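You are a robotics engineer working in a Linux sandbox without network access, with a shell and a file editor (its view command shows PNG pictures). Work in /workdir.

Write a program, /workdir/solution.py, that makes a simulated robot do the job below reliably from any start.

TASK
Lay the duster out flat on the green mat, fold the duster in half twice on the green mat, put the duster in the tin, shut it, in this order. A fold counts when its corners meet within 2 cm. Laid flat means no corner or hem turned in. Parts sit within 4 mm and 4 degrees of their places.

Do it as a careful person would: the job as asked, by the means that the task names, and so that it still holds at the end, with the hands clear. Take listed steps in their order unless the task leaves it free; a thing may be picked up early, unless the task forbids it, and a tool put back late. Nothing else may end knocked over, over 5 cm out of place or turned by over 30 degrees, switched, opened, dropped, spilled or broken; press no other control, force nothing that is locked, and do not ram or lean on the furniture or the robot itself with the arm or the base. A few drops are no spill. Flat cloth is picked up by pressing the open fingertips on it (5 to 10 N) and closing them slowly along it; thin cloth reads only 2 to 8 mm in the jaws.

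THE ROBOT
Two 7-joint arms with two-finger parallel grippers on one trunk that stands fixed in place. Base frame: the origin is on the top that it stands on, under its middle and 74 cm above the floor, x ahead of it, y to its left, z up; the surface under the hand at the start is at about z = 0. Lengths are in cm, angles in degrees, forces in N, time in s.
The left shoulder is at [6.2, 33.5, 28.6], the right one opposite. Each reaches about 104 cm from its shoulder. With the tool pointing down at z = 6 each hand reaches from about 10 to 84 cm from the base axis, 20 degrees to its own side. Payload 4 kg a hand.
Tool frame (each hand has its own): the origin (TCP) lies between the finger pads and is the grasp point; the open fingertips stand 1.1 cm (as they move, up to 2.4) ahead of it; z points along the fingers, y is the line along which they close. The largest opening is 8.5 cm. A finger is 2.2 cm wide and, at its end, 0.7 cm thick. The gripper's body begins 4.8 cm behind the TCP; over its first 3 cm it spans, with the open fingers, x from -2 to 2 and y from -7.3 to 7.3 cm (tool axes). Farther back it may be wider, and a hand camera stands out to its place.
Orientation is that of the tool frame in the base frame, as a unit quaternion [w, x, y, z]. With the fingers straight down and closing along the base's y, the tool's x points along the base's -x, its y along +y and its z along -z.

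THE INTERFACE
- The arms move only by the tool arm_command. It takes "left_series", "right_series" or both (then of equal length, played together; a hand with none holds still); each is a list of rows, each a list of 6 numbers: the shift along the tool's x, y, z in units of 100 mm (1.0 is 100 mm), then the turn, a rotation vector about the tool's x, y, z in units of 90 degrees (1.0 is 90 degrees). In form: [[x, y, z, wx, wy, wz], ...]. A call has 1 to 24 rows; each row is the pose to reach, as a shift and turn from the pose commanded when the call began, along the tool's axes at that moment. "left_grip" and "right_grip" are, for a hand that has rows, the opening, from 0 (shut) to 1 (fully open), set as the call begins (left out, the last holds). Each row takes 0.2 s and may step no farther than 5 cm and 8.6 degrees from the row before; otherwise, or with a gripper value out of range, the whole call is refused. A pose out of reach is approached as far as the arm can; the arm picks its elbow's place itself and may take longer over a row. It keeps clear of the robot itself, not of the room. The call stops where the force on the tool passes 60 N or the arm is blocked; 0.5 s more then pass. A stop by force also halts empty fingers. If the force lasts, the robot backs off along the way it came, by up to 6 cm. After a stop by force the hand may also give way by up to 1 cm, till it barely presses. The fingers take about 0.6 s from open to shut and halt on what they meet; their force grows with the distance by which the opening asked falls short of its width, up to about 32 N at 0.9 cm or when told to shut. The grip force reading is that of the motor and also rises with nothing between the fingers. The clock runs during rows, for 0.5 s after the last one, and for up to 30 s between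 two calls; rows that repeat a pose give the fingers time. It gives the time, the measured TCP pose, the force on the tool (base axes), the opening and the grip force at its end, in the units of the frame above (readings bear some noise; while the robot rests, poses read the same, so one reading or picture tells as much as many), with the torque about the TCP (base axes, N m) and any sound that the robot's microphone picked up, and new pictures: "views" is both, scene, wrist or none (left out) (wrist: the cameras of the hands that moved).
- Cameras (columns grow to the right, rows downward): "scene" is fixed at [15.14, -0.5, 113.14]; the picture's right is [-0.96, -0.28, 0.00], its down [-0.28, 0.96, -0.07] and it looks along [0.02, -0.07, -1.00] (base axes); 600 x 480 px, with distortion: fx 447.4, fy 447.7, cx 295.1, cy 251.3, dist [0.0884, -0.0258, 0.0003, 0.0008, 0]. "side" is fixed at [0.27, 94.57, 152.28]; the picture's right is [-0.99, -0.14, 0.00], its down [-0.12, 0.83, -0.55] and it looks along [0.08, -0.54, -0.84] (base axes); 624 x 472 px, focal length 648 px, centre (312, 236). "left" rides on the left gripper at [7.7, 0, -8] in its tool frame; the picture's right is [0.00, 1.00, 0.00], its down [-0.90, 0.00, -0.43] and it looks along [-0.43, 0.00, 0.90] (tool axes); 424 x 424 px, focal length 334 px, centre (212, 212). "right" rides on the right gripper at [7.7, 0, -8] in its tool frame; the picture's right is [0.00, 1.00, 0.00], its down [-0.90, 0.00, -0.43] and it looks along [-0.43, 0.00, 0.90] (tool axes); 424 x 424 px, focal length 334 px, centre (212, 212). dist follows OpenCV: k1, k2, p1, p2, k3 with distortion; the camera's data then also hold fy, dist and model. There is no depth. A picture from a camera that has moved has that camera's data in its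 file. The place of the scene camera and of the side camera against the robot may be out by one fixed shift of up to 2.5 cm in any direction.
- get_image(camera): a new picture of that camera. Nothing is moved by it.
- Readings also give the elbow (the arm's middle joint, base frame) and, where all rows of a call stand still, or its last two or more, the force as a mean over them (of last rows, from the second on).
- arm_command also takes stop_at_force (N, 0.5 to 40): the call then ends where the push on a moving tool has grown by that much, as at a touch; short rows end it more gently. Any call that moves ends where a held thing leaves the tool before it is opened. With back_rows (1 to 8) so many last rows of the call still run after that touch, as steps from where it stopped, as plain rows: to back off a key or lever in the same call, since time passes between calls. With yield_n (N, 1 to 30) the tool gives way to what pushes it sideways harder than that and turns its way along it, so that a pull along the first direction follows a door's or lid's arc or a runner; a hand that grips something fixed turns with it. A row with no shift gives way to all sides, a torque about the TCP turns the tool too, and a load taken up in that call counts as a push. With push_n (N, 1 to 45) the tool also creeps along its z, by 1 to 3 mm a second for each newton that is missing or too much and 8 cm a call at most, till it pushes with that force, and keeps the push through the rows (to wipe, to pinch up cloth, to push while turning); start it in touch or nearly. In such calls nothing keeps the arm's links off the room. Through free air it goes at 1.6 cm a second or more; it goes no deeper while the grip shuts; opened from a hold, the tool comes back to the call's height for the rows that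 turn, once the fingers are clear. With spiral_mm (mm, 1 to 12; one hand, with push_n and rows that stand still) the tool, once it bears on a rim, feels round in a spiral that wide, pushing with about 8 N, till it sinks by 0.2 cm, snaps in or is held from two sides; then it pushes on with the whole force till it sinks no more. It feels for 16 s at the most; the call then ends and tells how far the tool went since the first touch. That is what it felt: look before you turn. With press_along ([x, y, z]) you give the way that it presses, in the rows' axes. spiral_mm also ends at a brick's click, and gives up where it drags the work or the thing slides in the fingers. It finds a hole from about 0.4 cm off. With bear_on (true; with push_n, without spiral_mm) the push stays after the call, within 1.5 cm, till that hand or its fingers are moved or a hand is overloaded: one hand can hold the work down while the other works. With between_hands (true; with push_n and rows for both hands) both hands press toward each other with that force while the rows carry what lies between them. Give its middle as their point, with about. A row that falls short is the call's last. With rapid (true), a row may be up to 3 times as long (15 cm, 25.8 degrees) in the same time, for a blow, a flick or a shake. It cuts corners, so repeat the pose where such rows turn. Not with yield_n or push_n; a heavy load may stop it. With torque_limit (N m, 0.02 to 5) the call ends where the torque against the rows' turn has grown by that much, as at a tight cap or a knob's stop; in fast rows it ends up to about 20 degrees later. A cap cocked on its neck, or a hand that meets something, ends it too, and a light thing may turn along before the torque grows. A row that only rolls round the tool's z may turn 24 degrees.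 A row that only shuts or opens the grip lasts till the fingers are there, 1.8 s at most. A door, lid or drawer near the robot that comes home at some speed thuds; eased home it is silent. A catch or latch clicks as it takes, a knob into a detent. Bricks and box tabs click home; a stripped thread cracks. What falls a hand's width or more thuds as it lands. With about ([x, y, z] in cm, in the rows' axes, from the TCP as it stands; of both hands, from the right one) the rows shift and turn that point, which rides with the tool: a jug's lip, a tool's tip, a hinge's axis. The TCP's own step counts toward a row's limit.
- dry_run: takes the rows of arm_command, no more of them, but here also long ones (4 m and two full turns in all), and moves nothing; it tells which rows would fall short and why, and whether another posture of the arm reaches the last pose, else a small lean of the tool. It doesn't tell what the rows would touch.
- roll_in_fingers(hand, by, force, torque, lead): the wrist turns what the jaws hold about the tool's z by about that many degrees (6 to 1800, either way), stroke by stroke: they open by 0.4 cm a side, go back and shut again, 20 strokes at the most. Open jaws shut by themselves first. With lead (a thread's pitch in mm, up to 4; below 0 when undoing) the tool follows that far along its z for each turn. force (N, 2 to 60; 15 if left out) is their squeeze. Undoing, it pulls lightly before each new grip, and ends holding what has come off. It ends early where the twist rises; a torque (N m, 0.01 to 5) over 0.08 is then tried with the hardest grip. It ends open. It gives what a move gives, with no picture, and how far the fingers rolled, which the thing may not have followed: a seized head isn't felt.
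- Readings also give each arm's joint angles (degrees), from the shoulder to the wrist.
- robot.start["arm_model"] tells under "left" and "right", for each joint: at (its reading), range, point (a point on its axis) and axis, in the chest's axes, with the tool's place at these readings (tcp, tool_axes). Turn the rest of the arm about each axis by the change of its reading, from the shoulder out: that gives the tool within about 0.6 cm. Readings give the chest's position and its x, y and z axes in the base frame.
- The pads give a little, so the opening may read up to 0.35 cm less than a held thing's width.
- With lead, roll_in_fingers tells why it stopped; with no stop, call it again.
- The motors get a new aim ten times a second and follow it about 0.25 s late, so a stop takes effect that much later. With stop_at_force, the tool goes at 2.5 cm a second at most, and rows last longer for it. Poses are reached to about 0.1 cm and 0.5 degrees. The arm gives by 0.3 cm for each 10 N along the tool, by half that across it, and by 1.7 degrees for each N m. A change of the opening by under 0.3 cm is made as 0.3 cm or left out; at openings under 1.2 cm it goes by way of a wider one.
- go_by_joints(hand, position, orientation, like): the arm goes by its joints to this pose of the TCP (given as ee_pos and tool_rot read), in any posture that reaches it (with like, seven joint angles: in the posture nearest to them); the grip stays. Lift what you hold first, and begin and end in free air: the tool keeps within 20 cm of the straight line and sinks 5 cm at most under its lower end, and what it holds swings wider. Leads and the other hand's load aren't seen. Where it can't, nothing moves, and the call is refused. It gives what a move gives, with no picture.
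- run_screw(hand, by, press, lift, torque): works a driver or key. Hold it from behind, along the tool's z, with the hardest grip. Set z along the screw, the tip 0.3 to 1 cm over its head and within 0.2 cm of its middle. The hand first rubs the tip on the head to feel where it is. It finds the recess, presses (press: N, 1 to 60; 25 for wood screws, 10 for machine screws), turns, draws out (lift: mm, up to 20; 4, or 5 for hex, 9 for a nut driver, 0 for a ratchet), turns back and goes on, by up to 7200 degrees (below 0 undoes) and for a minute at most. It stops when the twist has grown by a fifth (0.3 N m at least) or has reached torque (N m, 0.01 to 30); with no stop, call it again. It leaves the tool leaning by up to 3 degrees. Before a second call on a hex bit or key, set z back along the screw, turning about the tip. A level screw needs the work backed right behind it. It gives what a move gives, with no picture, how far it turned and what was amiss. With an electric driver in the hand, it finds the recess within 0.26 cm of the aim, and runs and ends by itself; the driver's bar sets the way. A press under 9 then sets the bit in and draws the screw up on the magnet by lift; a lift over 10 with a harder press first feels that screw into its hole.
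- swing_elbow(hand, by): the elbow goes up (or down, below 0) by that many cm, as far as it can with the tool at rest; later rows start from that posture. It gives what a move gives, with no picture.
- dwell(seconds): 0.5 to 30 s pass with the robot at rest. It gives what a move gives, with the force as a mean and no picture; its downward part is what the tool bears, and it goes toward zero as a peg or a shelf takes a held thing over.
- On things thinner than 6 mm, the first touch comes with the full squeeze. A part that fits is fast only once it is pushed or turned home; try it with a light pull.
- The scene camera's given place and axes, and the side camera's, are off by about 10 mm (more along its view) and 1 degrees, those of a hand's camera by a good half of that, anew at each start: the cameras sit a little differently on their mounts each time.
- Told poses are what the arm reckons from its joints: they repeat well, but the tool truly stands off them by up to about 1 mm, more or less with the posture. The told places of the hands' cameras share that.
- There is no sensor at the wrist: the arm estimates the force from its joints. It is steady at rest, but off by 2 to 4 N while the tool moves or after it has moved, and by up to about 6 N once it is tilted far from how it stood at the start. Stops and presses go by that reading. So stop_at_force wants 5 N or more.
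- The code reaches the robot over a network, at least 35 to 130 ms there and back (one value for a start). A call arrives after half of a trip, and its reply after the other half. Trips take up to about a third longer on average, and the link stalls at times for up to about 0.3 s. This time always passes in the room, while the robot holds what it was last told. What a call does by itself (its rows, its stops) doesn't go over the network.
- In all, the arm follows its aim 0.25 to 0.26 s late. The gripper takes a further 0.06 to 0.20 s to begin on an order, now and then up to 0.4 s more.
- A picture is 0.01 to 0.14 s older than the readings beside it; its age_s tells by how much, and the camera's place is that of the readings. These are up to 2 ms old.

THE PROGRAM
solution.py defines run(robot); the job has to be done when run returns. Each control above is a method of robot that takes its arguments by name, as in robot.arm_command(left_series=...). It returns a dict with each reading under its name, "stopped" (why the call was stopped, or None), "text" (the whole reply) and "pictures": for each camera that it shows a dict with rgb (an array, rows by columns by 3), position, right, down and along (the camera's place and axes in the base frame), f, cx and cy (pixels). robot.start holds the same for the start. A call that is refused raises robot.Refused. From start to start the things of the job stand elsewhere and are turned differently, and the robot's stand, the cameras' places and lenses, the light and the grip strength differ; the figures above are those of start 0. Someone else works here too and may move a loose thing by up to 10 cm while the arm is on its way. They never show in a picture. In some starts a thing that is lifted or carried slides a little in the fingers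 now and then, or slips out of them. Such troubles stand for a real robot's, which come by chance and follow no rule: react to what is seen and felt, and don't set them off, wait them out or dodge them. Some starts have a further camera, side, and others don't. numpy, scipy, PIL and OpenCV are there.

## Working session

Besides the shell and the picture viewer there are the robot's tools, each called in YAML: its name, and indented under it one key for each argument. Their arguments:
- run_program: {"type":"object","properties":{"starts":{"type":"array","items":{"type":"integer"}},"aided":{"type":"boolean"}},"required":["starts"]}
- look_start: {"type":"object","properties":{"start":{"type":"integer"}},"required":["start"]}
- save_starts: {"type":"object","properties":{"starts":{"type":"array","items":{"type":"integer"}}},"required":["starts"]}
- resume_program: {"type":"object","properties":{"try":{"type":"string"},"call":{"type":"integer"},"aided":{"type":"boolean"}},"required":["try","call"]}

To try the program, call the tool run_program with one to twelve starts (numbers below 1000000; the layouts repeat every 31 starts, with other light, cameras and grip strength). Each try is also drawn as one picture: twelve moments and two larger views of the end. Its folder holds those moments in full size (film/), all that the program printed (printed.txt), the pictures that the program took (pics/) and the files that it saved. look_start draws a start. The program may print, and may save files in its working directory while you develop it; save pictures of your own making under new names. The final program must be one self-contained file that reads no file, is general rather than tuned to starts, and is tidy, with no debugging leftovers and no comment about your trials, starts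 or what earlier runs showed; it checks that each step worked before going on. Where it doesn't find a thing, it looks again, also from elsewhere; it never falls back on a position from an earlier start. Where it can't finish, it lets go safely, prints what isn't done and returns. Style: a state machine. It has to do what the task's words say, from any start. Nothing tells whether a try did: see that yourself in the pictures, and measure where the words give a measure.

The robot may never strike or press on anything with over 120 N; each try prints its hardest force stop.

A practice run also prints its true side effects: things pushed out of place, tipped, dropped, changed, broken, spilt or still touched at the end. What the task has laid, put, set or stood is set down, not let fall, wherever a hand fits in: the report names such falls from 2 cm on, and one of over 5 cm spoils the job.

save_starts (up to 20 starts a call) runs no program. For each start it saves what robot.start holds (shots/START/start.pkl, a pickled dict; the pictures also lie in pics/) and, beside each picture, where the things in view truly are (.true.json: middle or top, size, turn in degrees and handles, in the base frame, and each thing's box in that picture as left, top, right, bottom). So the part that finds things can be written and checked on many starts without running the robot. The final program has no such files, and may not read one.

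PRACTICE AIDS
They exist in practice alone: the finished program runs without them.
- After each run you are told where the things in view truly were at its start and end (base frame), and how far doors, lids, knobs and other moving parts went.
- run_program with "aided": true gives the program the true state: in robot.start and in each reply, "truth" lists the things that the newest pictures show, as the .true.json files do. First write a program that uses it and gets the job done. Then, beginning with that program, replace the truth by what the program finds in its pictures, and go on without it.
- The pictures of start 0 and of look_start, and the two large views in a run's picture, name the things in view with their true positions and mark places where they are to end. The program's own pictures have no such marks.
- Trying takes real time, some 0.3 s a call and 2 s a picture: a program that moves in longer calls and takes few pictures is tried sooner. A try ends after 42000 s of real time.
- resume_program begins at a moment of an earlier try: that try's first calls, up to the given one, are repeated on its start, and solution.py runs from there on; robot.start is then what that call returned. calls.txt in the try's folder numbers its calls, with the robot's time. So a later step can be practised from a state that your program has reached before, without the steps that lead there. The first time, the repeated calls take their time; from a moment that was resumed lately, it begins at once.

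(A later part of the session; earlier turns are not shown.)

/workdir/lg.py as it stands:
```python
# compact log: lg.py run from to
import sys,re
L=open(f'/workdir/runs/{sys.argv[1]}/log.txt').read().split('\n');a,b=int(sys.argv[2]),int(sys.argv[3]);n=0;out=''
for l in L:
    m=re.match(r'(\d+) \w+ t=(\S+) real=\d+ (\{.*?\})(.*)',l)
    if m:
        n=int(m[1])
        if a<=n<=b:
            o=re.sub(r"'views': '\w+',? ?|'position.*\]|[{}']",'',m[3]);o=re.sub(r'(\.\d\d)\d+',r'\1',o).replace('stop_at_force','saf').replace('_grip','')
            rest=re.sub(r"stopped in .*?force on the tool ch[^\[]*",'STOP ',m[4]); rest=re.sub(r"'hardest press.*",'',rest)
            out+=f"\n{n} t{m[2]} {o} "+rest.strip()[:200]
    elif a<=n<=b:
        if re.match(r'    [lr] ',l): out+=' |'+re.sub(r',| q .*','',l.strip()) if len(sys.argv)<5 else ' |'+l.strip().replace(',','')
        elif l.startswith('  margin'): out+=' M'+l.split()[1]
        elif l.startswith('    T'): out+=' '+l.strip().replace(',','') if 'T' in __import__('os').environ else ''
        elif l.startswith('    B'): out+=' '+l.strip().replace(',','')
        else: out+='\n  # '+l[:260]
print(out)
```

```bash
cd /workdir; for s in 2 5 128 1; do echo == $s; python3 lg.py 041_start$s 21 200 | grep -E "B tin|find_knob|PRINT|STOP|take_lid|right: 0.0|left the" | sed -E 's/F \[[^]]*\]//; s/stopped in//; s/; the commanded.*one//; s/B tin \[[^]]*\] [-0-9.]+ [0-9]+//' | cut -c1-140 | head -$([ $s = 2 ] && echo 24 || echo 14); done; grep -h "thing left" runs/041*/log.txt | wc -l; grep -hc "STOP\|stopped" runs/041*/log.txt | head -1
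```

```text
== 2
22 t58.0   |r [34.66 -25.11 51.83]  w 8.51 0.2  B tin lid [27.0 -42.7 1.8] 136.0 0 M6.2
24 t61.0   |r [40.89 -17.04 26.82]  w 8.51 0.0  B tin lid [27.0 -42.7 1.8] 136.0 0
26 t64.2   |r [26.99 -42.21 24.48]  w 8.51 0.1  B tin lid [27.0 -42.7 1.8] 136.0 0
29 t70.0 right: 0.0  |r [27.17 -42.98 4.23]  w 2.83 34.4 M2.5
  # PRINT DROPPED 7
34 t79.0   |r [34.61 -32.49 45.9]  w 8.51 0.0  B tin lid [38.9 -18.5 6.5] 117.0 4
36 t82.0   |r [38.91 -23.28 21.82]  w 8.51 0.0  B tin lid [38.9 -18.5 6.5] 117.0 4
  # == find_knob [.] -> [38.8, -18.7]
  # >> take_lid_off [. . [38.8, -18.7]] M6.2
38 t88.0 saf: 5 STOP |r [38.92 -18.61 8.01]  w 5.63 0.2
40 t90.1 right: 0.0  |r [38.94 -18.58 8.42]  w 2.83 33.5 M2.3
42 t97.5 saf: 9 STOP |r [27.2 -42.58 3.6]  w 2.8 34.2 M0.2
46 t103.6   |r [29.63 -28.8 45.88]  w 8.51 0.0  B tin lid [27.2 -42.6 1.8] 115.0 0
49 t107.8   |r [27.48 -41.67 23.04]  w 8.51 0.1  B tin lid [27.2 -42.6 1.8] 115.0 0
  # == find_knob [.] -> [28.0, -42.3]
  # PRINT REACHED check_tin
52 t114.1   |r [37.35 -13.36 26.9]  w 8.51 0.0  B tin lid [27.2 -42.6 1.8] 115.0 0
55 t123.3   |r [23.73 -44.76 23.37]  w 8.51 0.0  B tin lid [27.2 -42.6 1.8] 115.0 0
57 t127.3 saf: 5 STOP |r [27.45 -42.59 6.64]  w 5.63 0.0
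59 t129.6 right: 0.0  |r [27.51 -42.64 7.04]  w 0.0 25.6
  # PRINT Traceback (most recent call last):
== 5
21 t57.0   |r [34.77 -25.05 51.94]  w 8.51 0.0  B tin lid [37.2 -36.5 1.8] -63.0 0 M6.2
23 t60.1   |r [43.76 -13.45 26.78]  w 8.51 0.1  B tin lid [37.2 -36.5 1.8] -63.0 0
25 t64.7   |r [35.95 -41.2 23.34]  w 8.51 0.0  B tin lid [37.2 -36.5 1.8] -63.0 0
28 t70.8 right: 0.0  |r [37.09 -36.55 3.99]  w 2.85 40.6 M2.6
  # PRINT DROPPED 13
33 t78.7   |r [38.32 -27.1 45.74]  w 8.51 0.0  B tin lid [41.2 -21.8 5.1] -89.0 18
35 t81.5   |r [38.67 -26.33 21.87]  w 8.51 0.0  B tin lid [41.2 -21.8 5.1] -89.0 18
  # == find_knob [.] -> [41.0, -22.0]
  # >> take_lid_off [. . [41.0, -22.0]]
38 t88.5 right: 0.0  |r [40.99 -22.04 4.01]  w 0.0 29.1
  # PRINT check_lid the lid's knob does not come into the fingers
42 t93.0 left: 0.47, right: 0.47  |l [20.01 61.97 28.28]  w 3.97 0.1 |r [41.01 -21.92 12.08] F [-0.8 -1.3 -1.7] w 4.03 0.0  B tin lid [36.7 
44 t96.6   |r [38.31 -27.15 45.79]  w 8.51 0.2  B tin lid [36.7 -29.8 1.8] -102.0 0
46 t99.7   |r [34.58 -33.63 21.83]  w 8.51 0.1  B tin lid [36.7 -29.8 1.8] -102.0 0
== 128
23 t65.0   |r [31.87 2.73 21.9]  w 8.52 0.0  B tin lid [27.8 -41.8 1.8] -78.0 0 M4.0
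25 t69.5   |r [34.71 -25.05 51.83]  w 8.52 0.1  B tin lid [27.8 -41.8 1.8] -78.0 0 M6.0
27 t72.8   |r [40.14 -20.06 26.82]  w 8.52 0.1  B tin lid [27.8 -41.8 1.8] -78.0 0
29 t76.3   |r [23.83 -44.44 23.39]  w 8.52 0.1  B tin lid [27.8 -41.8 1.8] -78.0 0
32 t82.3 right: 0.0  |r [28.22 -41.86 4.21]  w 2.84 30.1 M2.3
  # PRINT DROPPED 1.2
37 t92.4   |r [32.07 -33.02 45.83]  w 8.52 0.0  B tin lid [40.8 -15.8 6.7] -54.0 3
39 t95.6   |r [38.5 -19.91 21.87]  w 8.52 0.0  B tin lid [40.8 -15.8 6.7] -54.0 3
  # == find_knob [.] -> [41.0, -15.8]
  # >> take_lid_off [. . [41.0, -15.8]]
41 t98.9 saf: 5 STOP |r [41.16 -15.64 12.31]  w 5.64 0.1
43 t101.2 right: 0.0  |r [41.16 -15.66 12.7]  w 0.0 24.6
  # PRINT check_lid the lid's knob does not come into the fingers
47 t105.9 left: 0.47, right: 0.47  |l [19.97 62.01 28.26]  w 3.96 0.1 |r [41.2 -15.6 20.7] F [-1.1 2.4 -0.7] w 4.0 0.0  B tin lid [40.8 -15.
== 1
21 t55.2   |r [34.85 -25.04 51.87]  w 8.52 0.0  B tin lid [40.9 -32.4 1.8] -85.0 0 M6.2
23 t58.3   |r [42.51 -11.02 26.83]  w 8.52 0.0  B tin lid [40.9 -32.4 1.8] -85.0 0
25 t61.4   |r [39.64 -37.19 23.28]  w 8.52 0.0  B tin lid [40.9 -32.4 1.8] -85.0 0
28 t67.0 right: 0.0  |r [40.9 -32.47 4.03]  w 0.0 26.6 M0.6
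  # PRINT Traceback (most recent call last):
5
0
```

```bash
cd /workdir && ls dev && wc -l dev/*.py | tail -30 && cat mk.sh && cat dev/hands.py
```

```text
arms.py
cloth.py
core.py
eyes.py
fake.py
flat.py
fold.py
fold2.py
fold3.py
fold4.py
full.py
hands.py
lay1.py
lid1.py
lid2.py
main.py
old
sc1.py
sc2.py
scene.py
sight.py
spy.py
st4.py
st5.py
st6.py
tin.py
tri.py
two.py
x3.py
   207 dev/arms.py
   122 dev/cloth.py
   229 dev/core.py
    51 dev/eyes.py
    91 dev/fake.py
   151 dev/flat.py
    50 dev/fold.py
    60 dev/fold2.py
    40 dev/fold3.py
    47 dev/fold4.py
     1 dev/full.py
   229 dev/hands.py
    62 dev/lay1.py
    12 dev/lid1.py
    21 dev/lid2.py
   176 dev/main.py
    50 dev/sc1.py
    86 dev/sc2.py
   126 dev/scene.py
   206 dev/sight.py
    28 dev/spy.py
    33 dev/st4.py
    43 dev/st5.py
    24 dev/st6.py
   154 dev/tin.py
   134 dev/tri.py
   100 dev/two.py
    68 dev/x3.py
  2601 total
cd /workdir/dev; cat core.py sight.py cloth.py arms.py eyes.py scene.py hands.py flat.py fold.py tin.py main.py > ../final.py
if [ -n "$1" ]; then cat ../final.py spy.py x3.py $1.py > ../solution.py; else cp ../final.py ../solution.py; fi; cd ..; python3 -m py_compile solution.py


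# ---------------------------------------------------------------- taking hold of cloth

# How far in from the edge the fingers stand, their opening and push, by how much the ridge that they gather is
# turned from the inward direction, and how far along that ridge they are set off. Two fingers on the cloth gather
# its top layer alone; to gather all, one stands on the mat beside it, lower by the layers' thickness.
Pinch = namedtuple("Pinch", "depth opening push askew aside layers", defaults=[0, 0.0, 0.0])
ON_TOP = Pinch(3.0, 3.6, 7.5)
AT_HEM = Pinch(2.0, 3.6, 7.5)
AT_CORNER = Pinch(1.7, 4.0, 7.0, 45, 3.7)
AT_CREASE = Pinch(1.1, 3.6, 7.5, 90, 0.0, 0.25)
AT_PACKET = Pinch(1.7, 5.2, 10.0, 90, 0.0, 0.6)
PRESSING = Pinch(4.0, 0.6, 5.0)
LEANS = np.array([pose((0, 0), 0, 0, lean, toward) for lean in (12, 26) for toward in range(0, 360, 45)] + [0 * UP])
# The hand that takes an edge by its faces: how far it reaches in, its opening, its tilt about the edge, its lean along
# it, and its roll while it goes in under the raised corner.
SCOOP_DEPTH, SCOOP_OPENING, SCOOP_TILT, SCOOP_LEAN, SCOOP_ROLL = 3.0, 7.0, -45.0, 15.0, 35.0
SCOOP_ENTRY = 4.8
# The hand that raises the corner: distance from the edge and from the crease, height, and lean away from the other.
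RAISE_PATH = ((2.2, 2.6, 2.5, 8), (2.7, 2.8, 4.7, 17), (3.5, 3.3, 7.0, 23))
LOWER_PATH = ((3.1, 2.5, 5.2, 23), (2.4, 1.8, 2.6, 23))


def edge_on(place, z, inward, opening, tilt, roll=0.0):
    """The pose of the right hand, tilted about an edge, that has its outer fingertip at a place and height."""
    along, way = np.r_[unit(inward - 90), 0], np.r_[unit(inward), 0]
    turns = Rot.from_rotvec([-tilt * along, SCOOP_LEAN * way, roll * UP[:3]], degrees=True)
    side, across, body = (turns[0] * turns[1] * turns[2]).apply([along, way, UP[:3]])
    drawn_back = FINGER_LINK - np.sqrt(FINGER_LINK**2 - max(opening / 2 - FINGER, 0)**2)
    middle = np.r_[place, z] + opening / 2 * across - drawn_back * body
    p = pose(middle, middle[2], 0, np.degrees(np.arccos(body[2])), heading(body))
    p[3] = heading(lean_matrix(p[None])[0].T @ side)
    return unwound("right", p)


class Hands:
    """The ways in which a hand takes, carries and lets go of cloth."""

    def __init__(self, arms, eyes, scene):
        self.arms, self.eyes, self.scene = arms, eyes, scene
        self.wary = True

    def options(self, hand, tip, pinch, later=()):
        """Poses with both fingertips level for a pinch at a tip, the best first, and their costs.

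        later holds the (place, turn) pairs that the hand is to go on to.
        """
        axis = tip.inward + pinch.askew
        spot = tip.place + pinch.depth * unit(tip.inward) + pinch.aside * unit(axis)
        twists = (0, -10, 10) if pinch.aside else (0, -12, 12, -24, 24)
        side, twist, lean = np.array(list(product((0, 180), twists, range(-22, 33, 6)))).T
        heights = 0.3 + self.scene.support(spot) + 1.1 * np.sin(np.radians(abs(lean)))
        poses = unwound(hand, [pose(spot, z, axis + s + t, l, axis + t) for z, s, t, l in zip(heights, side, twist, lean)])
        room = np.minimum(room_for(hand, poses, self.arms.boxes), room_for(hand, poses + 9 * UP, self.arms.boxes) + 1)
        cost = (twist / 24)**2 + (lean / 14)**2 + (pinch.aside > 0) * (np.minimum(lean, 0) / 6)**2
        cost = cost + 2 * np.maximum(1.5 - room, 0)**2
        for (xy, turn), yaw in product(later, np.unique(poses[:, 3])):
            ends = pose(xy, 2.5, yaw + turn) + LEANS
            cramped = max(2 - room_for(hand, ends, self.arms.boxes).max(), 0)
            cost[poses[:, 3] == yaw] += (roll_excess(hand, xy, yaw + turn) / 8)**2 + cramped**2 / 2
        return poses[cost.argsort()], np.sort(cost)

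    def nearer_hand(self, tip, pinch, later, rather):
        """The hand that can best work alone at a tip, its pose there and the cost of that."""
        best = {hand: [column[0] for column in self.options(hand, tip, pinch, later)] for hand in HANDS}
        hand = min(HANDS, key=lambda h: best[h][1] + 2 * (h != rather))
        return hand, *best[hand]

    def hover(self, hand, p, opening):
        """Takes the hand over pose p, with its camera nearly above the fingertips' place, and looks."""
        over = np.array([p + pose(-back * unit(p[3]), 11, 0) for back in (5, 2.5, 0)])
        room = room_for(hand, over, self.arms.boxes, self.arms.balls(OTHER[hand]))
        self.arms.travel(hand, over[np.minimum(room, 1.5).argmax()], grip={hand: opening})
        return Outline([self.eyes.snap(hand, close=True)], p[:2], 9)

    def compare(self, close, outline):
        """Gives a step up if the duster has been moved since it was planned, but not twice running."""
        self.wary = not (self.wary and close.differs(outline))
        if not self.wary:
            raise Trouble("the duster is not where it was")

    def take(self, hand, p, tip, pinch, outline):
        """Looks again at a tip of the outline and pinches the cloth there."""
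        for attempt in range(3):
            close = self.hover(hand, p, pinch.opening)
            again = close.tip_near(tip.place, 2.5) if tip.quality > 0 else None
            if again is not None:
                p = p + pose(again.place - tip.place, 0, 0)
                tip = again
            elif attempt == 0 and not self.arms.holds(OTHER[hand]):
                self.compare(close, outline)
            if self.arms.pinch(hand, p + pose(0.3 * attempt * unit(tip.inward), 0, 0), pinch.opening, pinch.push + attempt):
                return
            self.back_off(hand, p, tip.inward, pinch.opening)
        raise Trouble("the duster does not come into the fingers")

    def take_layers(self, hand, inside, inward, pinch, outline):
        """Pinches all layers at a fold, which lies straight outward from a place inside the outline."""
        def upon(seen):
            tilt = np.degrees(pinch.layers / (pinch.opening + FINGER))
            spot = seen.rim_toward(inside, inward + 180) + pinch.depth * unit(inward)
            return unwound(hand, pose(spot, 0.5, inward - 90, tilt, inward + 180))

        p = upon(outline)
        for attempt in range(4):
            close = self.hover(hand, p, pinch.opening)
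            if attempt == 0:
                self.compare(close, outline)
            p = upon(close) if close.area > 20 else p
            if self.arms.pinch(hand, p, pinch.opening, pinch.push, inward) and self.arms.width(hand) > pinch.layers - 0.2:
                return
            self.back_off(hand, p, inward, pinch.opening)
            pinch = pinch._replace(depth=pinch.depth + 0.3, opening=pinch.opening + 0.6)
        raise Trouble("the duster does not come into the fingers")

    def back_off(self, hand, p, inward, opening):
        """Lets go after a pinch at pose p, stroking outward what it has pushed in."""
        self.arms.hold([hand], 2, grip={hand: opening})
        self.arms.move({hand: [p + UP, p + pose(-2 * unit(inward), 1, 0), p + 6 * UP]}, step=1.5)

    def scoop(self, outline, shape, aside):
        """Takes all layers at a shape's near edge by their faces, so far aside of its crease; gives the edge's place.

        The left hand raises the crease's corner. The right goes in beneath it and slides along under the edge.
        """
        def reaching(aside, depth, z=1.3, opening=SCOOP_OPENING, tilt=SCOOP_TILT, roll=0):
            return edge_on(corner + depth * way + aside * side, z, shape.yaw, opening, tilt, roll)

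        def raising(path):
            return [np.r_[corner + depth * way + aside * side, z, yaw, lean * (way - side)] for depth, aside, z, lean in path]

        def close(*widths):
            for width in widths:
                arms.play({"right": np.tile(reaching(aside, SCOOP_DEPTH, opening=max(width, 0.3)), (3, 1))}, grip={"right": width})

        arms, (way, side) = self.arms, shape.axes()
        edge = outline.rim_toward(shape.at(0, aside - FOLDED / 2), shape.yaw + 180)
        corner, entry = edge - aside * side, [(-13, 9, -12), (-4, 2.5, -38), (-1.5, 1.3, SCOOP_TILT), (SCOOP_DEPTH, 1.3, SCOOP_TILT)]
        entry = [reaching(SCOOP_ENTRY, depth, z, tilt=tilt, roll=SCOOP_ROLL) for depth, z, tilt in entry]
        arms.travel("right", entry[0], grip={"right": SCOOP_OPENING})
        self.take_layers("left", corner + 2 * way + 6 * side, shape.yaw + 90, AT_CREASE, outline)
        yaw = arms.where("left")[3]
        self.make_sure(arms.move({"left": raising(RAISE_PATH)}, step=1.0, turn=4), "left")
        under = (arms.move({"right": entry[1:3]}, step=2.0, stop_at_force=15)
                 and arms.move({"right": entry[3]}, step=1.0, stop_at_force=15))
        slide = [reaching((aside + SCOOP_ENTRY) / 2, SCOOP_DEPTH, roll=SCOOP_ROLL / 2), reaching(aside, SCOOP_DEPTH)]
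        arms.move({"left": raising(LOWER_PATH), "right": slide if under else entry[0]}, step=0.8, turn=4)
        if under:
            close(4.5, 2.5)
        arms.hold(["left"], 2, grip={"left": 2.4})
        arms.move({"left": raising([(3.4, 0.8, 4.6, 23), (7.5, -1, 12, 20)])})
        if under:
            close(1.2, 0)
        self.scene.park("left")
        if not arms.holds("right") or arms.width("right") < 0.15:
            if under:
                close(2.5)
                arms.move({"right": [reaching(aside, depth, z, 2.5, tilt) for depth, z, tilt in ((-1, 1.5, -42), (-3, 5, -30), (-3, 11, 0))]}, step=1.2)
            raise Trouble("the duster's edge does not come between the fingers")
        return edge

    def make_sure(self, arrived, *hands):
        """Makes sure that hands which carry the duster have arrived and still hold it."""
        if not all(self.arms.holds(hand) for hand in hands):
            raise Trouble("the duster slipped out of the fingers")
        if not arrived:
            raise Trouble("the hands were stopped on their way")

    def carry(self, routes, step=2.5, **options):
        self.make_sure(self.arms.glide(routes, fixed_end=False, step=step, **options), *routes)

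    def lift(self, *hands):
        self.arms.glide({hand: self.arms.where(hand) + 10 * UP for hand in hands}, fixed_end=False)


class Pair:
    """Both hands holding the duster, on a line that runs from the right hand to the left."""

    def __init__(self, hands, tips, pinches, later):
        """Plans the grips; later holds, by hand, the (place, turn) pairs that it is to go on to."""
        self.hands, self.arms, self.tips, self.pinches = hands, hands.arms, tips, pinches
        self.along = nearest(heading(tips["left"].place - tips["right"].place), 45)
        (lefts, left_cost), (rights, right_cost) = (hands.options(h, tips[h], pinches[h], later[h]) for h in HANDS)
        i, k, apart = np.indices((10, 10, 3)).reshape(3, -1) * [[1], [1], [12]]
        leaning = rights[k] + np.outer(apart, pose((0, 0), 0, 0, 1, self.along + 180))
        gaps = [ball_gap(arm_balls("left", lefts[i] + z * UP), arm_balls("right", leaning)) for z in (0, 9)]
        cramped = np.maximum(1.5 - np.min(gaps + [room_for("right", leaning, self.arms.boxes) + 1], axis=0), 0)
        cost = left_cost[i] + right_cost[k] + 2 * cramped**2 + (apart / 16)**2
        best = cost.argmin()
        self.cost, self.apart, self.poses = cost[best], apart[best], {"left": lefts[i[best]], "right": rights[k[best]]}

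    def take(self, outline):
        arms = self.arms
        self.hands.scene.park("left")
        self.hands.take("right", self.poses["right"], self.tips["right"], self.pinches["right"], outline)
        self.hands.carry({"right": arms.where("right") + pose((0, 0), 0.4, 0, self.apart, self.along + 180)})
        self.hands.take("left", self.poses["left"], self.tips["left"], self.pinches["left"], outline)
        left, right = (arms.where(hand) for hand in HANDS)
        self.middle, self.span = (left + right)[:2] / 2, dist(left[:2], right[:2])
        self.along = nearest(heading((left - right)[:2]), self.along)
        self.yaws = {"left": left[3] - self.along, "right": right[3] - self.along}
        self.apart = np.clip(1.5 * (20 - self.span), 0, 16)

    def routes(self, stops):
        """Poses for stops of (middle, height, heading of the line, lean to its left)."""
        return {hand: [pose(middle + side * self.span / 2 * unit(along), z, along + self.yaws[hand], lean, along + 90)
                       + pose((0, 0), 0, 0, side * self.apart, along) for middle, z, along, lean in stops]
                for hand, side in (("left", 1), ("right", -1))}

    def go(self, stops, **options):
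        self.hands.carry(self.routes(stops), **options)
        self.middle, _, self.along, _ = stops[-1]

    def stretch(self, most):
        """Draws the hands apart till the cloth between them is taut."""
        goal = self.arms.where("left") + pose((most - self.span) * unit(self.along), 0, 0)
        self.arms.move({"left": goal}, step=0.35, stop_at_force=5)
        self.span = dist(*(self.arms.where(hand)[:2] for hand in HANDS))
        self.apart = np.clip(1.5 * (20 - self.span), 0, 16)

    def release(self, ahead=0.0):
        """Opens the fingers a little, strokes the freed edge down to the line's left and lifts the hands."""
        self.arms.hold(HANDS, 3, grip=dict.fromkeys(HANDS, 2.3))
        if ahead:
            way = unit(self.along + 90)
            self.arms.glide({hand: [self.arms.where(hand) * (1 - UP) + pose(d * way, z, 0) for d, z in ((1.5, 1.0), (ahead, 0.7))]
                             for hand in HANDS}, fixed_end=False, step=1.2)
        self.hands.lift(*HANDS)
```

```bash
cd /workdir && cat dev/fold.py && cat dev/main.py
```

```text
# ---------------------------------------------------------------- folding

# Distance before the end, height and lean of the hands while they lay the hanging halves down.
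DRAPE_PATH = ((19.7, 15, 15), (18.4, 12.9, 15), (14.4, 11.7, 15), (10, 9.4, 17), (5, 5.3, 21), (0, 1.0, 25))
# Where the hands end that, against the mat's middle.
DRAPE_END = np.array([15.0, -1.9])
# Share of the way, height as a share of it, and tilt of the hand that takes one end of the strip over to the other.
FLIP_PATH = ((0.03, 0.12, -39), (0.18, 0.3, -25), (0.5, 0.41, -5), (0.75, 0.35, 8), (0.95, 0.2, 12), (1, 0.05, 13))
# Distance, height and tilt of the open hand that then strokes the end down and leaves.
FLIP_STROKE = ((-0.5, 2.0, 8), (1.0, 1.7, 2), (3.8, 1.5, 0), (3.8, 5, 0), (0, 12, 0))
# How far from the crease that hand holds the end, and how far short of the other end it lets go.
FLIP_ASIDE, FLIP_SHORT = 10.0, 3.6


def fold_sheet(hands, outline, tips):
    """Lifts the duster along its middle line, turns it by a quarter and lays the hanging halves down together."""
    mat = hands.scene.mat
    corners = np.array([tip.place for tip in tips])
    near, *_, far = sorted((corners + np.roll(corners, 1, 0)) / 2, key=lambda middle: middle @ unit(mat.yaw))
    along = heading(far - near)
    near, far = (outline.rim_toward((near + far) / 2, along + turn) for turn in (180, 0))
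    later = {hand: [(mat.at(*DRAPE_END + [0, side * SIDE / 2]), mat.yaw + 90 - along)] for hand, side in zip(HANDS, (1, -1))}
    pair = Pair(hands, {"right": Tip(near, along, 0), "left": Tip(far, along + 180, 0)}, dict.fromkeys(HANDS, AT_HEM), later)
    pair.take(outline)
    pair.go([(pair.middle, 15, pair.along, 0), (mat.at(*DRAPE_END - [9, 0]), 15, mat.yaw + 50, -5)])
    pair.go([(mat.at(*DRAPE_END - [before, 0]), z, mat.yaw + 90, -lean) for before, z, lean in DRAPE_PATH], step=2.0)
    pair.release()
    hands.scene.duster = mat.at(*DRAPE_END - [5, 0])


def straighten_strip(spreader, outline, strip):
    """Draws out the end of the strip's crease that falls shortest."""
    ends = [(outline.farthest(strip.yaw + turn).place, strip.at(*strip.size * [side, -1] / 2), strip.yaw + turn + 180)
            for side, turn in ((1, -45), (-1, -135))]
    place, corner, inward = max(ends, key=lambda end: dist(*end[:2]))
    spreader.tug(outline, Tip(place, inward, 0), corner - place, curl=0.5)


def fold_strip(hands, outline, strip):
    """Takes the right end of the once folded duster over onto its left end."""
    arms, way = hands.arms, strip.yaw
    near = hands.scoop(outline, strip, FLIP_ASIDE)
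    start, end = near + SCOOP_DEPTH * unit(way), outline.rim_toward(near + FOLDED * unit(way), way) - FLIP_SHORT * unit(way)
    route = [edge_on(start + share * (end - start), 1.1 + z * dist(start, end), way, 0.3, tilt) for share, z, tilt in FLIP_PATH]
    hands.make_sure(arms.move({"right": route}, step=1.5, turn=5), "right")
    arms.hold(["right"], 3, grip={"right": 3.4})
    arms.move({"right": [edge_on(end + d * unit(way), z, way, 3.4, tilt) for d, z, tilt in FLIP_STROKE]}, step=1.2)
    hands.scene.duster = strip.centre + SIDE / 4 * unit(way)


# ---------------------------------------------------------------- the job

MOST_STEPS = 48
LEFT_TO_DO = {"find_things": 0, "make_room": 0, "spread": 0, "fold_once": 1, "fold_twice": 1, "check_folds": 1,
              "put_back": 2, "stow": 2, "check_tin": 2, "shut": 3, "check_lid": 3}
STEPS = ("laying the duster flat on the mat", "folding it twice", "putting it in the tin", "shutting the tin")


class Job:
    """The state machine. Each state looks whether the step before it has worked, acts, and names the next."""

    def __init__(self, robot):
        self.robot, self.arms = robot, Arms(robot)
        self.eyes = Eyes(robot, self.arms)
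        self.scene = Scene(self.arms, self.eyes)
        self.hands = Hands(self.arms, self.eyes, self.scene)
        self.spreader = Spreader(self.hands)
        self.tin_moves = self.drags = self.lays = self.tugs = self.idle = self.troubles = 0
        self.least_flaw = np.inf
        self.flat = self.tin_home = None
        self.pressed_home = False

    def run(self):
        state = "find_things"
        for _ in range(MOST_STEPS):
            try:
                state, self.troubles = getattr(self, state)(), 0
            except (Trouble, self.robot.Refused) as trouble:
                print(f"{state}: {trouble}")
                self.troubles += 1
                self.let_go()
                state = "spread" if state == "fold_once" else state
            if state == "done":
                return
        print("Not done:", ", ".join(STEPS[LEFT_TO_DO[state]:]))

    def let_go(self):
        """Sets down whatever the hands still hold and takes them clear."""
        arms = self.arms
        try:
            for hand in HANDS:
                if not arms.holds(hand):
                    arms.hold([hand], 1, grip={hand: max(arms.width(hand), 2.5)})
                    if arms.where(hand)[2] < 8:
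                        self.hands.lift(hand)
            holding = [hand for hand in HANDS if arms.holds(hand)]
            if len(holding) == 1 and arms.where(holding[0])[2] > 8 and arms.width(holding[0]) < 2:
                self.scene.park(OTHER[holding[0]])
                self.spreader.trail(holding[0], self.scene.mat.yaw - 105, hanging=True)
            elif holding:
                arms.move({hand: arms.where(hand) * (1 - UP) + 1.5 * UP for hand in holding}, step=0.5, stop_at_force=5)
                arms.hold(holding, 2, grip={hand: arms.width(hand) + 2.2 for hand in holding})
                self.hands.lift(*holding)
        except (Trouble, self.robot.Refused):
            arms.hold(HANDS, 2, grip=dict.fromkeys(HANDS, 4.0))
        self.scene.mind(*(box for box in (self.scene.tin, self.scene.lid) if box))

    def start_over(self):
        self.least_flaw, self.tugs, self.lays = np.inf, 0, self.lays + 2
        return "make_room"

    def shift_tin(self, zones, worth):
        """Moves the tin out of some zones, as near its own place as they allow; False if it may stay."""
        scene = self.scene
        scene.measure(scene.tin)
        self.tin_home = self.tin_home or Rect(scene.tin.centre, scene.tin.yaw, TIN_SIDE)
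        goal, gain = free_place(scene.tin, self.tin_home, scene.lid, zones)
        self.tin_moves = self.tin_moves + 1 if gain > worth and self.tin_moves < 3 else 0
        if self.tin_moves:
            move_tin(self.arms, scene, goal)
        return self.tin_moves > 0

    def find_things(self):
        self.arms.set_posture("right", PARK["right"])
        self.scene.find_mat()
        self.scene.find_boxes()
        return "make_room"

    def make_room(self):
        mat = self.scene.mat
        zones = [Rect(mat.at(5, -2), mat.yaw, mat.size + [10, 12]), Rect(mat.at(0, -30), mat.yaw, (28, 24))]
        return "make_room" if self.shift_tin(zones, 12) else "spread"

    def spread(self):
        spreader, mat, outline = self.spreader, self.scene.mat, self.scene.find_duster()
        sheet = outline.fit((SIDE, SIDE))
        tips = outline.corner_tips(sheet)
        share, (slack, bulge) = outline.share(sheet), outline.flaws(tips)
        flaw = max(slack, 1.4 * bulge, 40 * (0.985 - share))
        self.idle = self.idle + 1 if flaw > self.least_flaw - 0.15 else 0
        self.least_flaw, self.tugs = min(flaw, self.least_flaw), self.tugs + 1
        placed = spare(sheet, mat) > -0.4 - 0.15 * self.tugs
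        allowed = 3.2 if self.idle >= 3 else min(1.0 + 0.15 * (self.lays + self.tugs) + 1.0 * (not placed), 3.2)
        if flaw < allowed and placed:
            self.flat = outline, tips
            return "fold_once"
        if flaw < allowed and self.tugs < 12:
            self.least_flaw = np.inf
            spreader.place(outline, sheet, tips)
        elif flaw < 7.5 and bulge < 2.9 and self.idle < (3 if flaw < 3.2 else 2) and self.tugs < 10:
            spreader.smooth(outline, sheet, tips, self.idle + self.troubles)
        else:
            self.least_flaw, self.tugs = np.inf, 0
            heaped = outline.centre[1] < mat.centre[1] - 22 or self.scene.tin.outside(outline.centre) < 0
            pair = None if heaped else spreader.plan_lay(outline, self.lays > 0 and share < 0.62, self.troubles)
            if pair:
                self.lays += 1
                spreader.lay(outline, pair)
            else:
                self.drags += 1
                spreader.drag(outline, self.drags - 1)
        return "spread"

    def fold_once(self):
        self.tugs = 0
        fold_sheet(self.hands, *self.flat)
        return "fold_twice"

    def folded_shape(self, outline, length):
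        """The rectangle that the duster fills when folded to a length, or None where its corners do not meet."""
        shape = outline.fit((FOLDED, length))
        short, over = outline.misfit(shape)
        return shape if short < 2.2 and over < 1.5 else None

    def fold_twice(self):
        mat, outline = self.scene.mat, self.scene.find_duster()
        strip = outline.fit((SIDE, FOLDED)).facing(mat.yaw + 90)
        short, over = outline.misfit(strip)
        if strip.size[0] < SIDE or mat.outside(strip.corners()).max() > 2.5 or over > 2 or short > 5.5 - self.tugs:
            return self.start_over()
        if short > 1.6 + self.tugs / 2:
            self.tugs += 1
            straighten_strip(self.spreader, outline, strip)
            return "fold_twice"
        fold_strip(self.hands, outline, strip)
        return "check_folds"

    def check_folds(self):
        return "put_back" if self.folded_shape(self.scene.find_duster(), FOLDED) else self.start_over()

    def put_back(self):
        return "put_back" if self.shift_tin([Rect(self.scene.duster, self.scene.mat.yaw, FOLDED + 3)], 3) else "stow"

    def stow(self):
        outline = self.scene.find_duster()
        packet = self.folded_shape(outline, FOLDED)
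        if packet is None:
            return self.start_over()
        stow_packet(self.hands, outline, packet.facing(self.scene.mat.yaw - 90))
        return "check_tin"

    def check_tin(self):
        sight = self.scene.measure(self.scene.tin)
        return "shut" if lies_in_tin(sight, self.scene.tin) else self.start_over()

    def shut(self):
        self.scene.measure(self.scene.lid)
        self.pressed_home = put_lid_on(self.arms, self.scene)
        return "check_lid"

    def check_lid(self):
        tin, lid, knob = self.scene.tin, self.scene.lid, self.scene.find_knob()
        if self.pressed_home and dist(knob, tin.centre) < 1.2:
            return "done"
        self.pressed_home = False
        if tin.outside(knob) < TIN_SIDE / np.sqrt(2) and dist(knob, lid.centre) > 3:
            take_lid_off(self.arms, self.scene, knob)
            return "check_lid"
        lid.centre = knob
        return "check_tin"


def run(robot):
    Job(robot).run()
```

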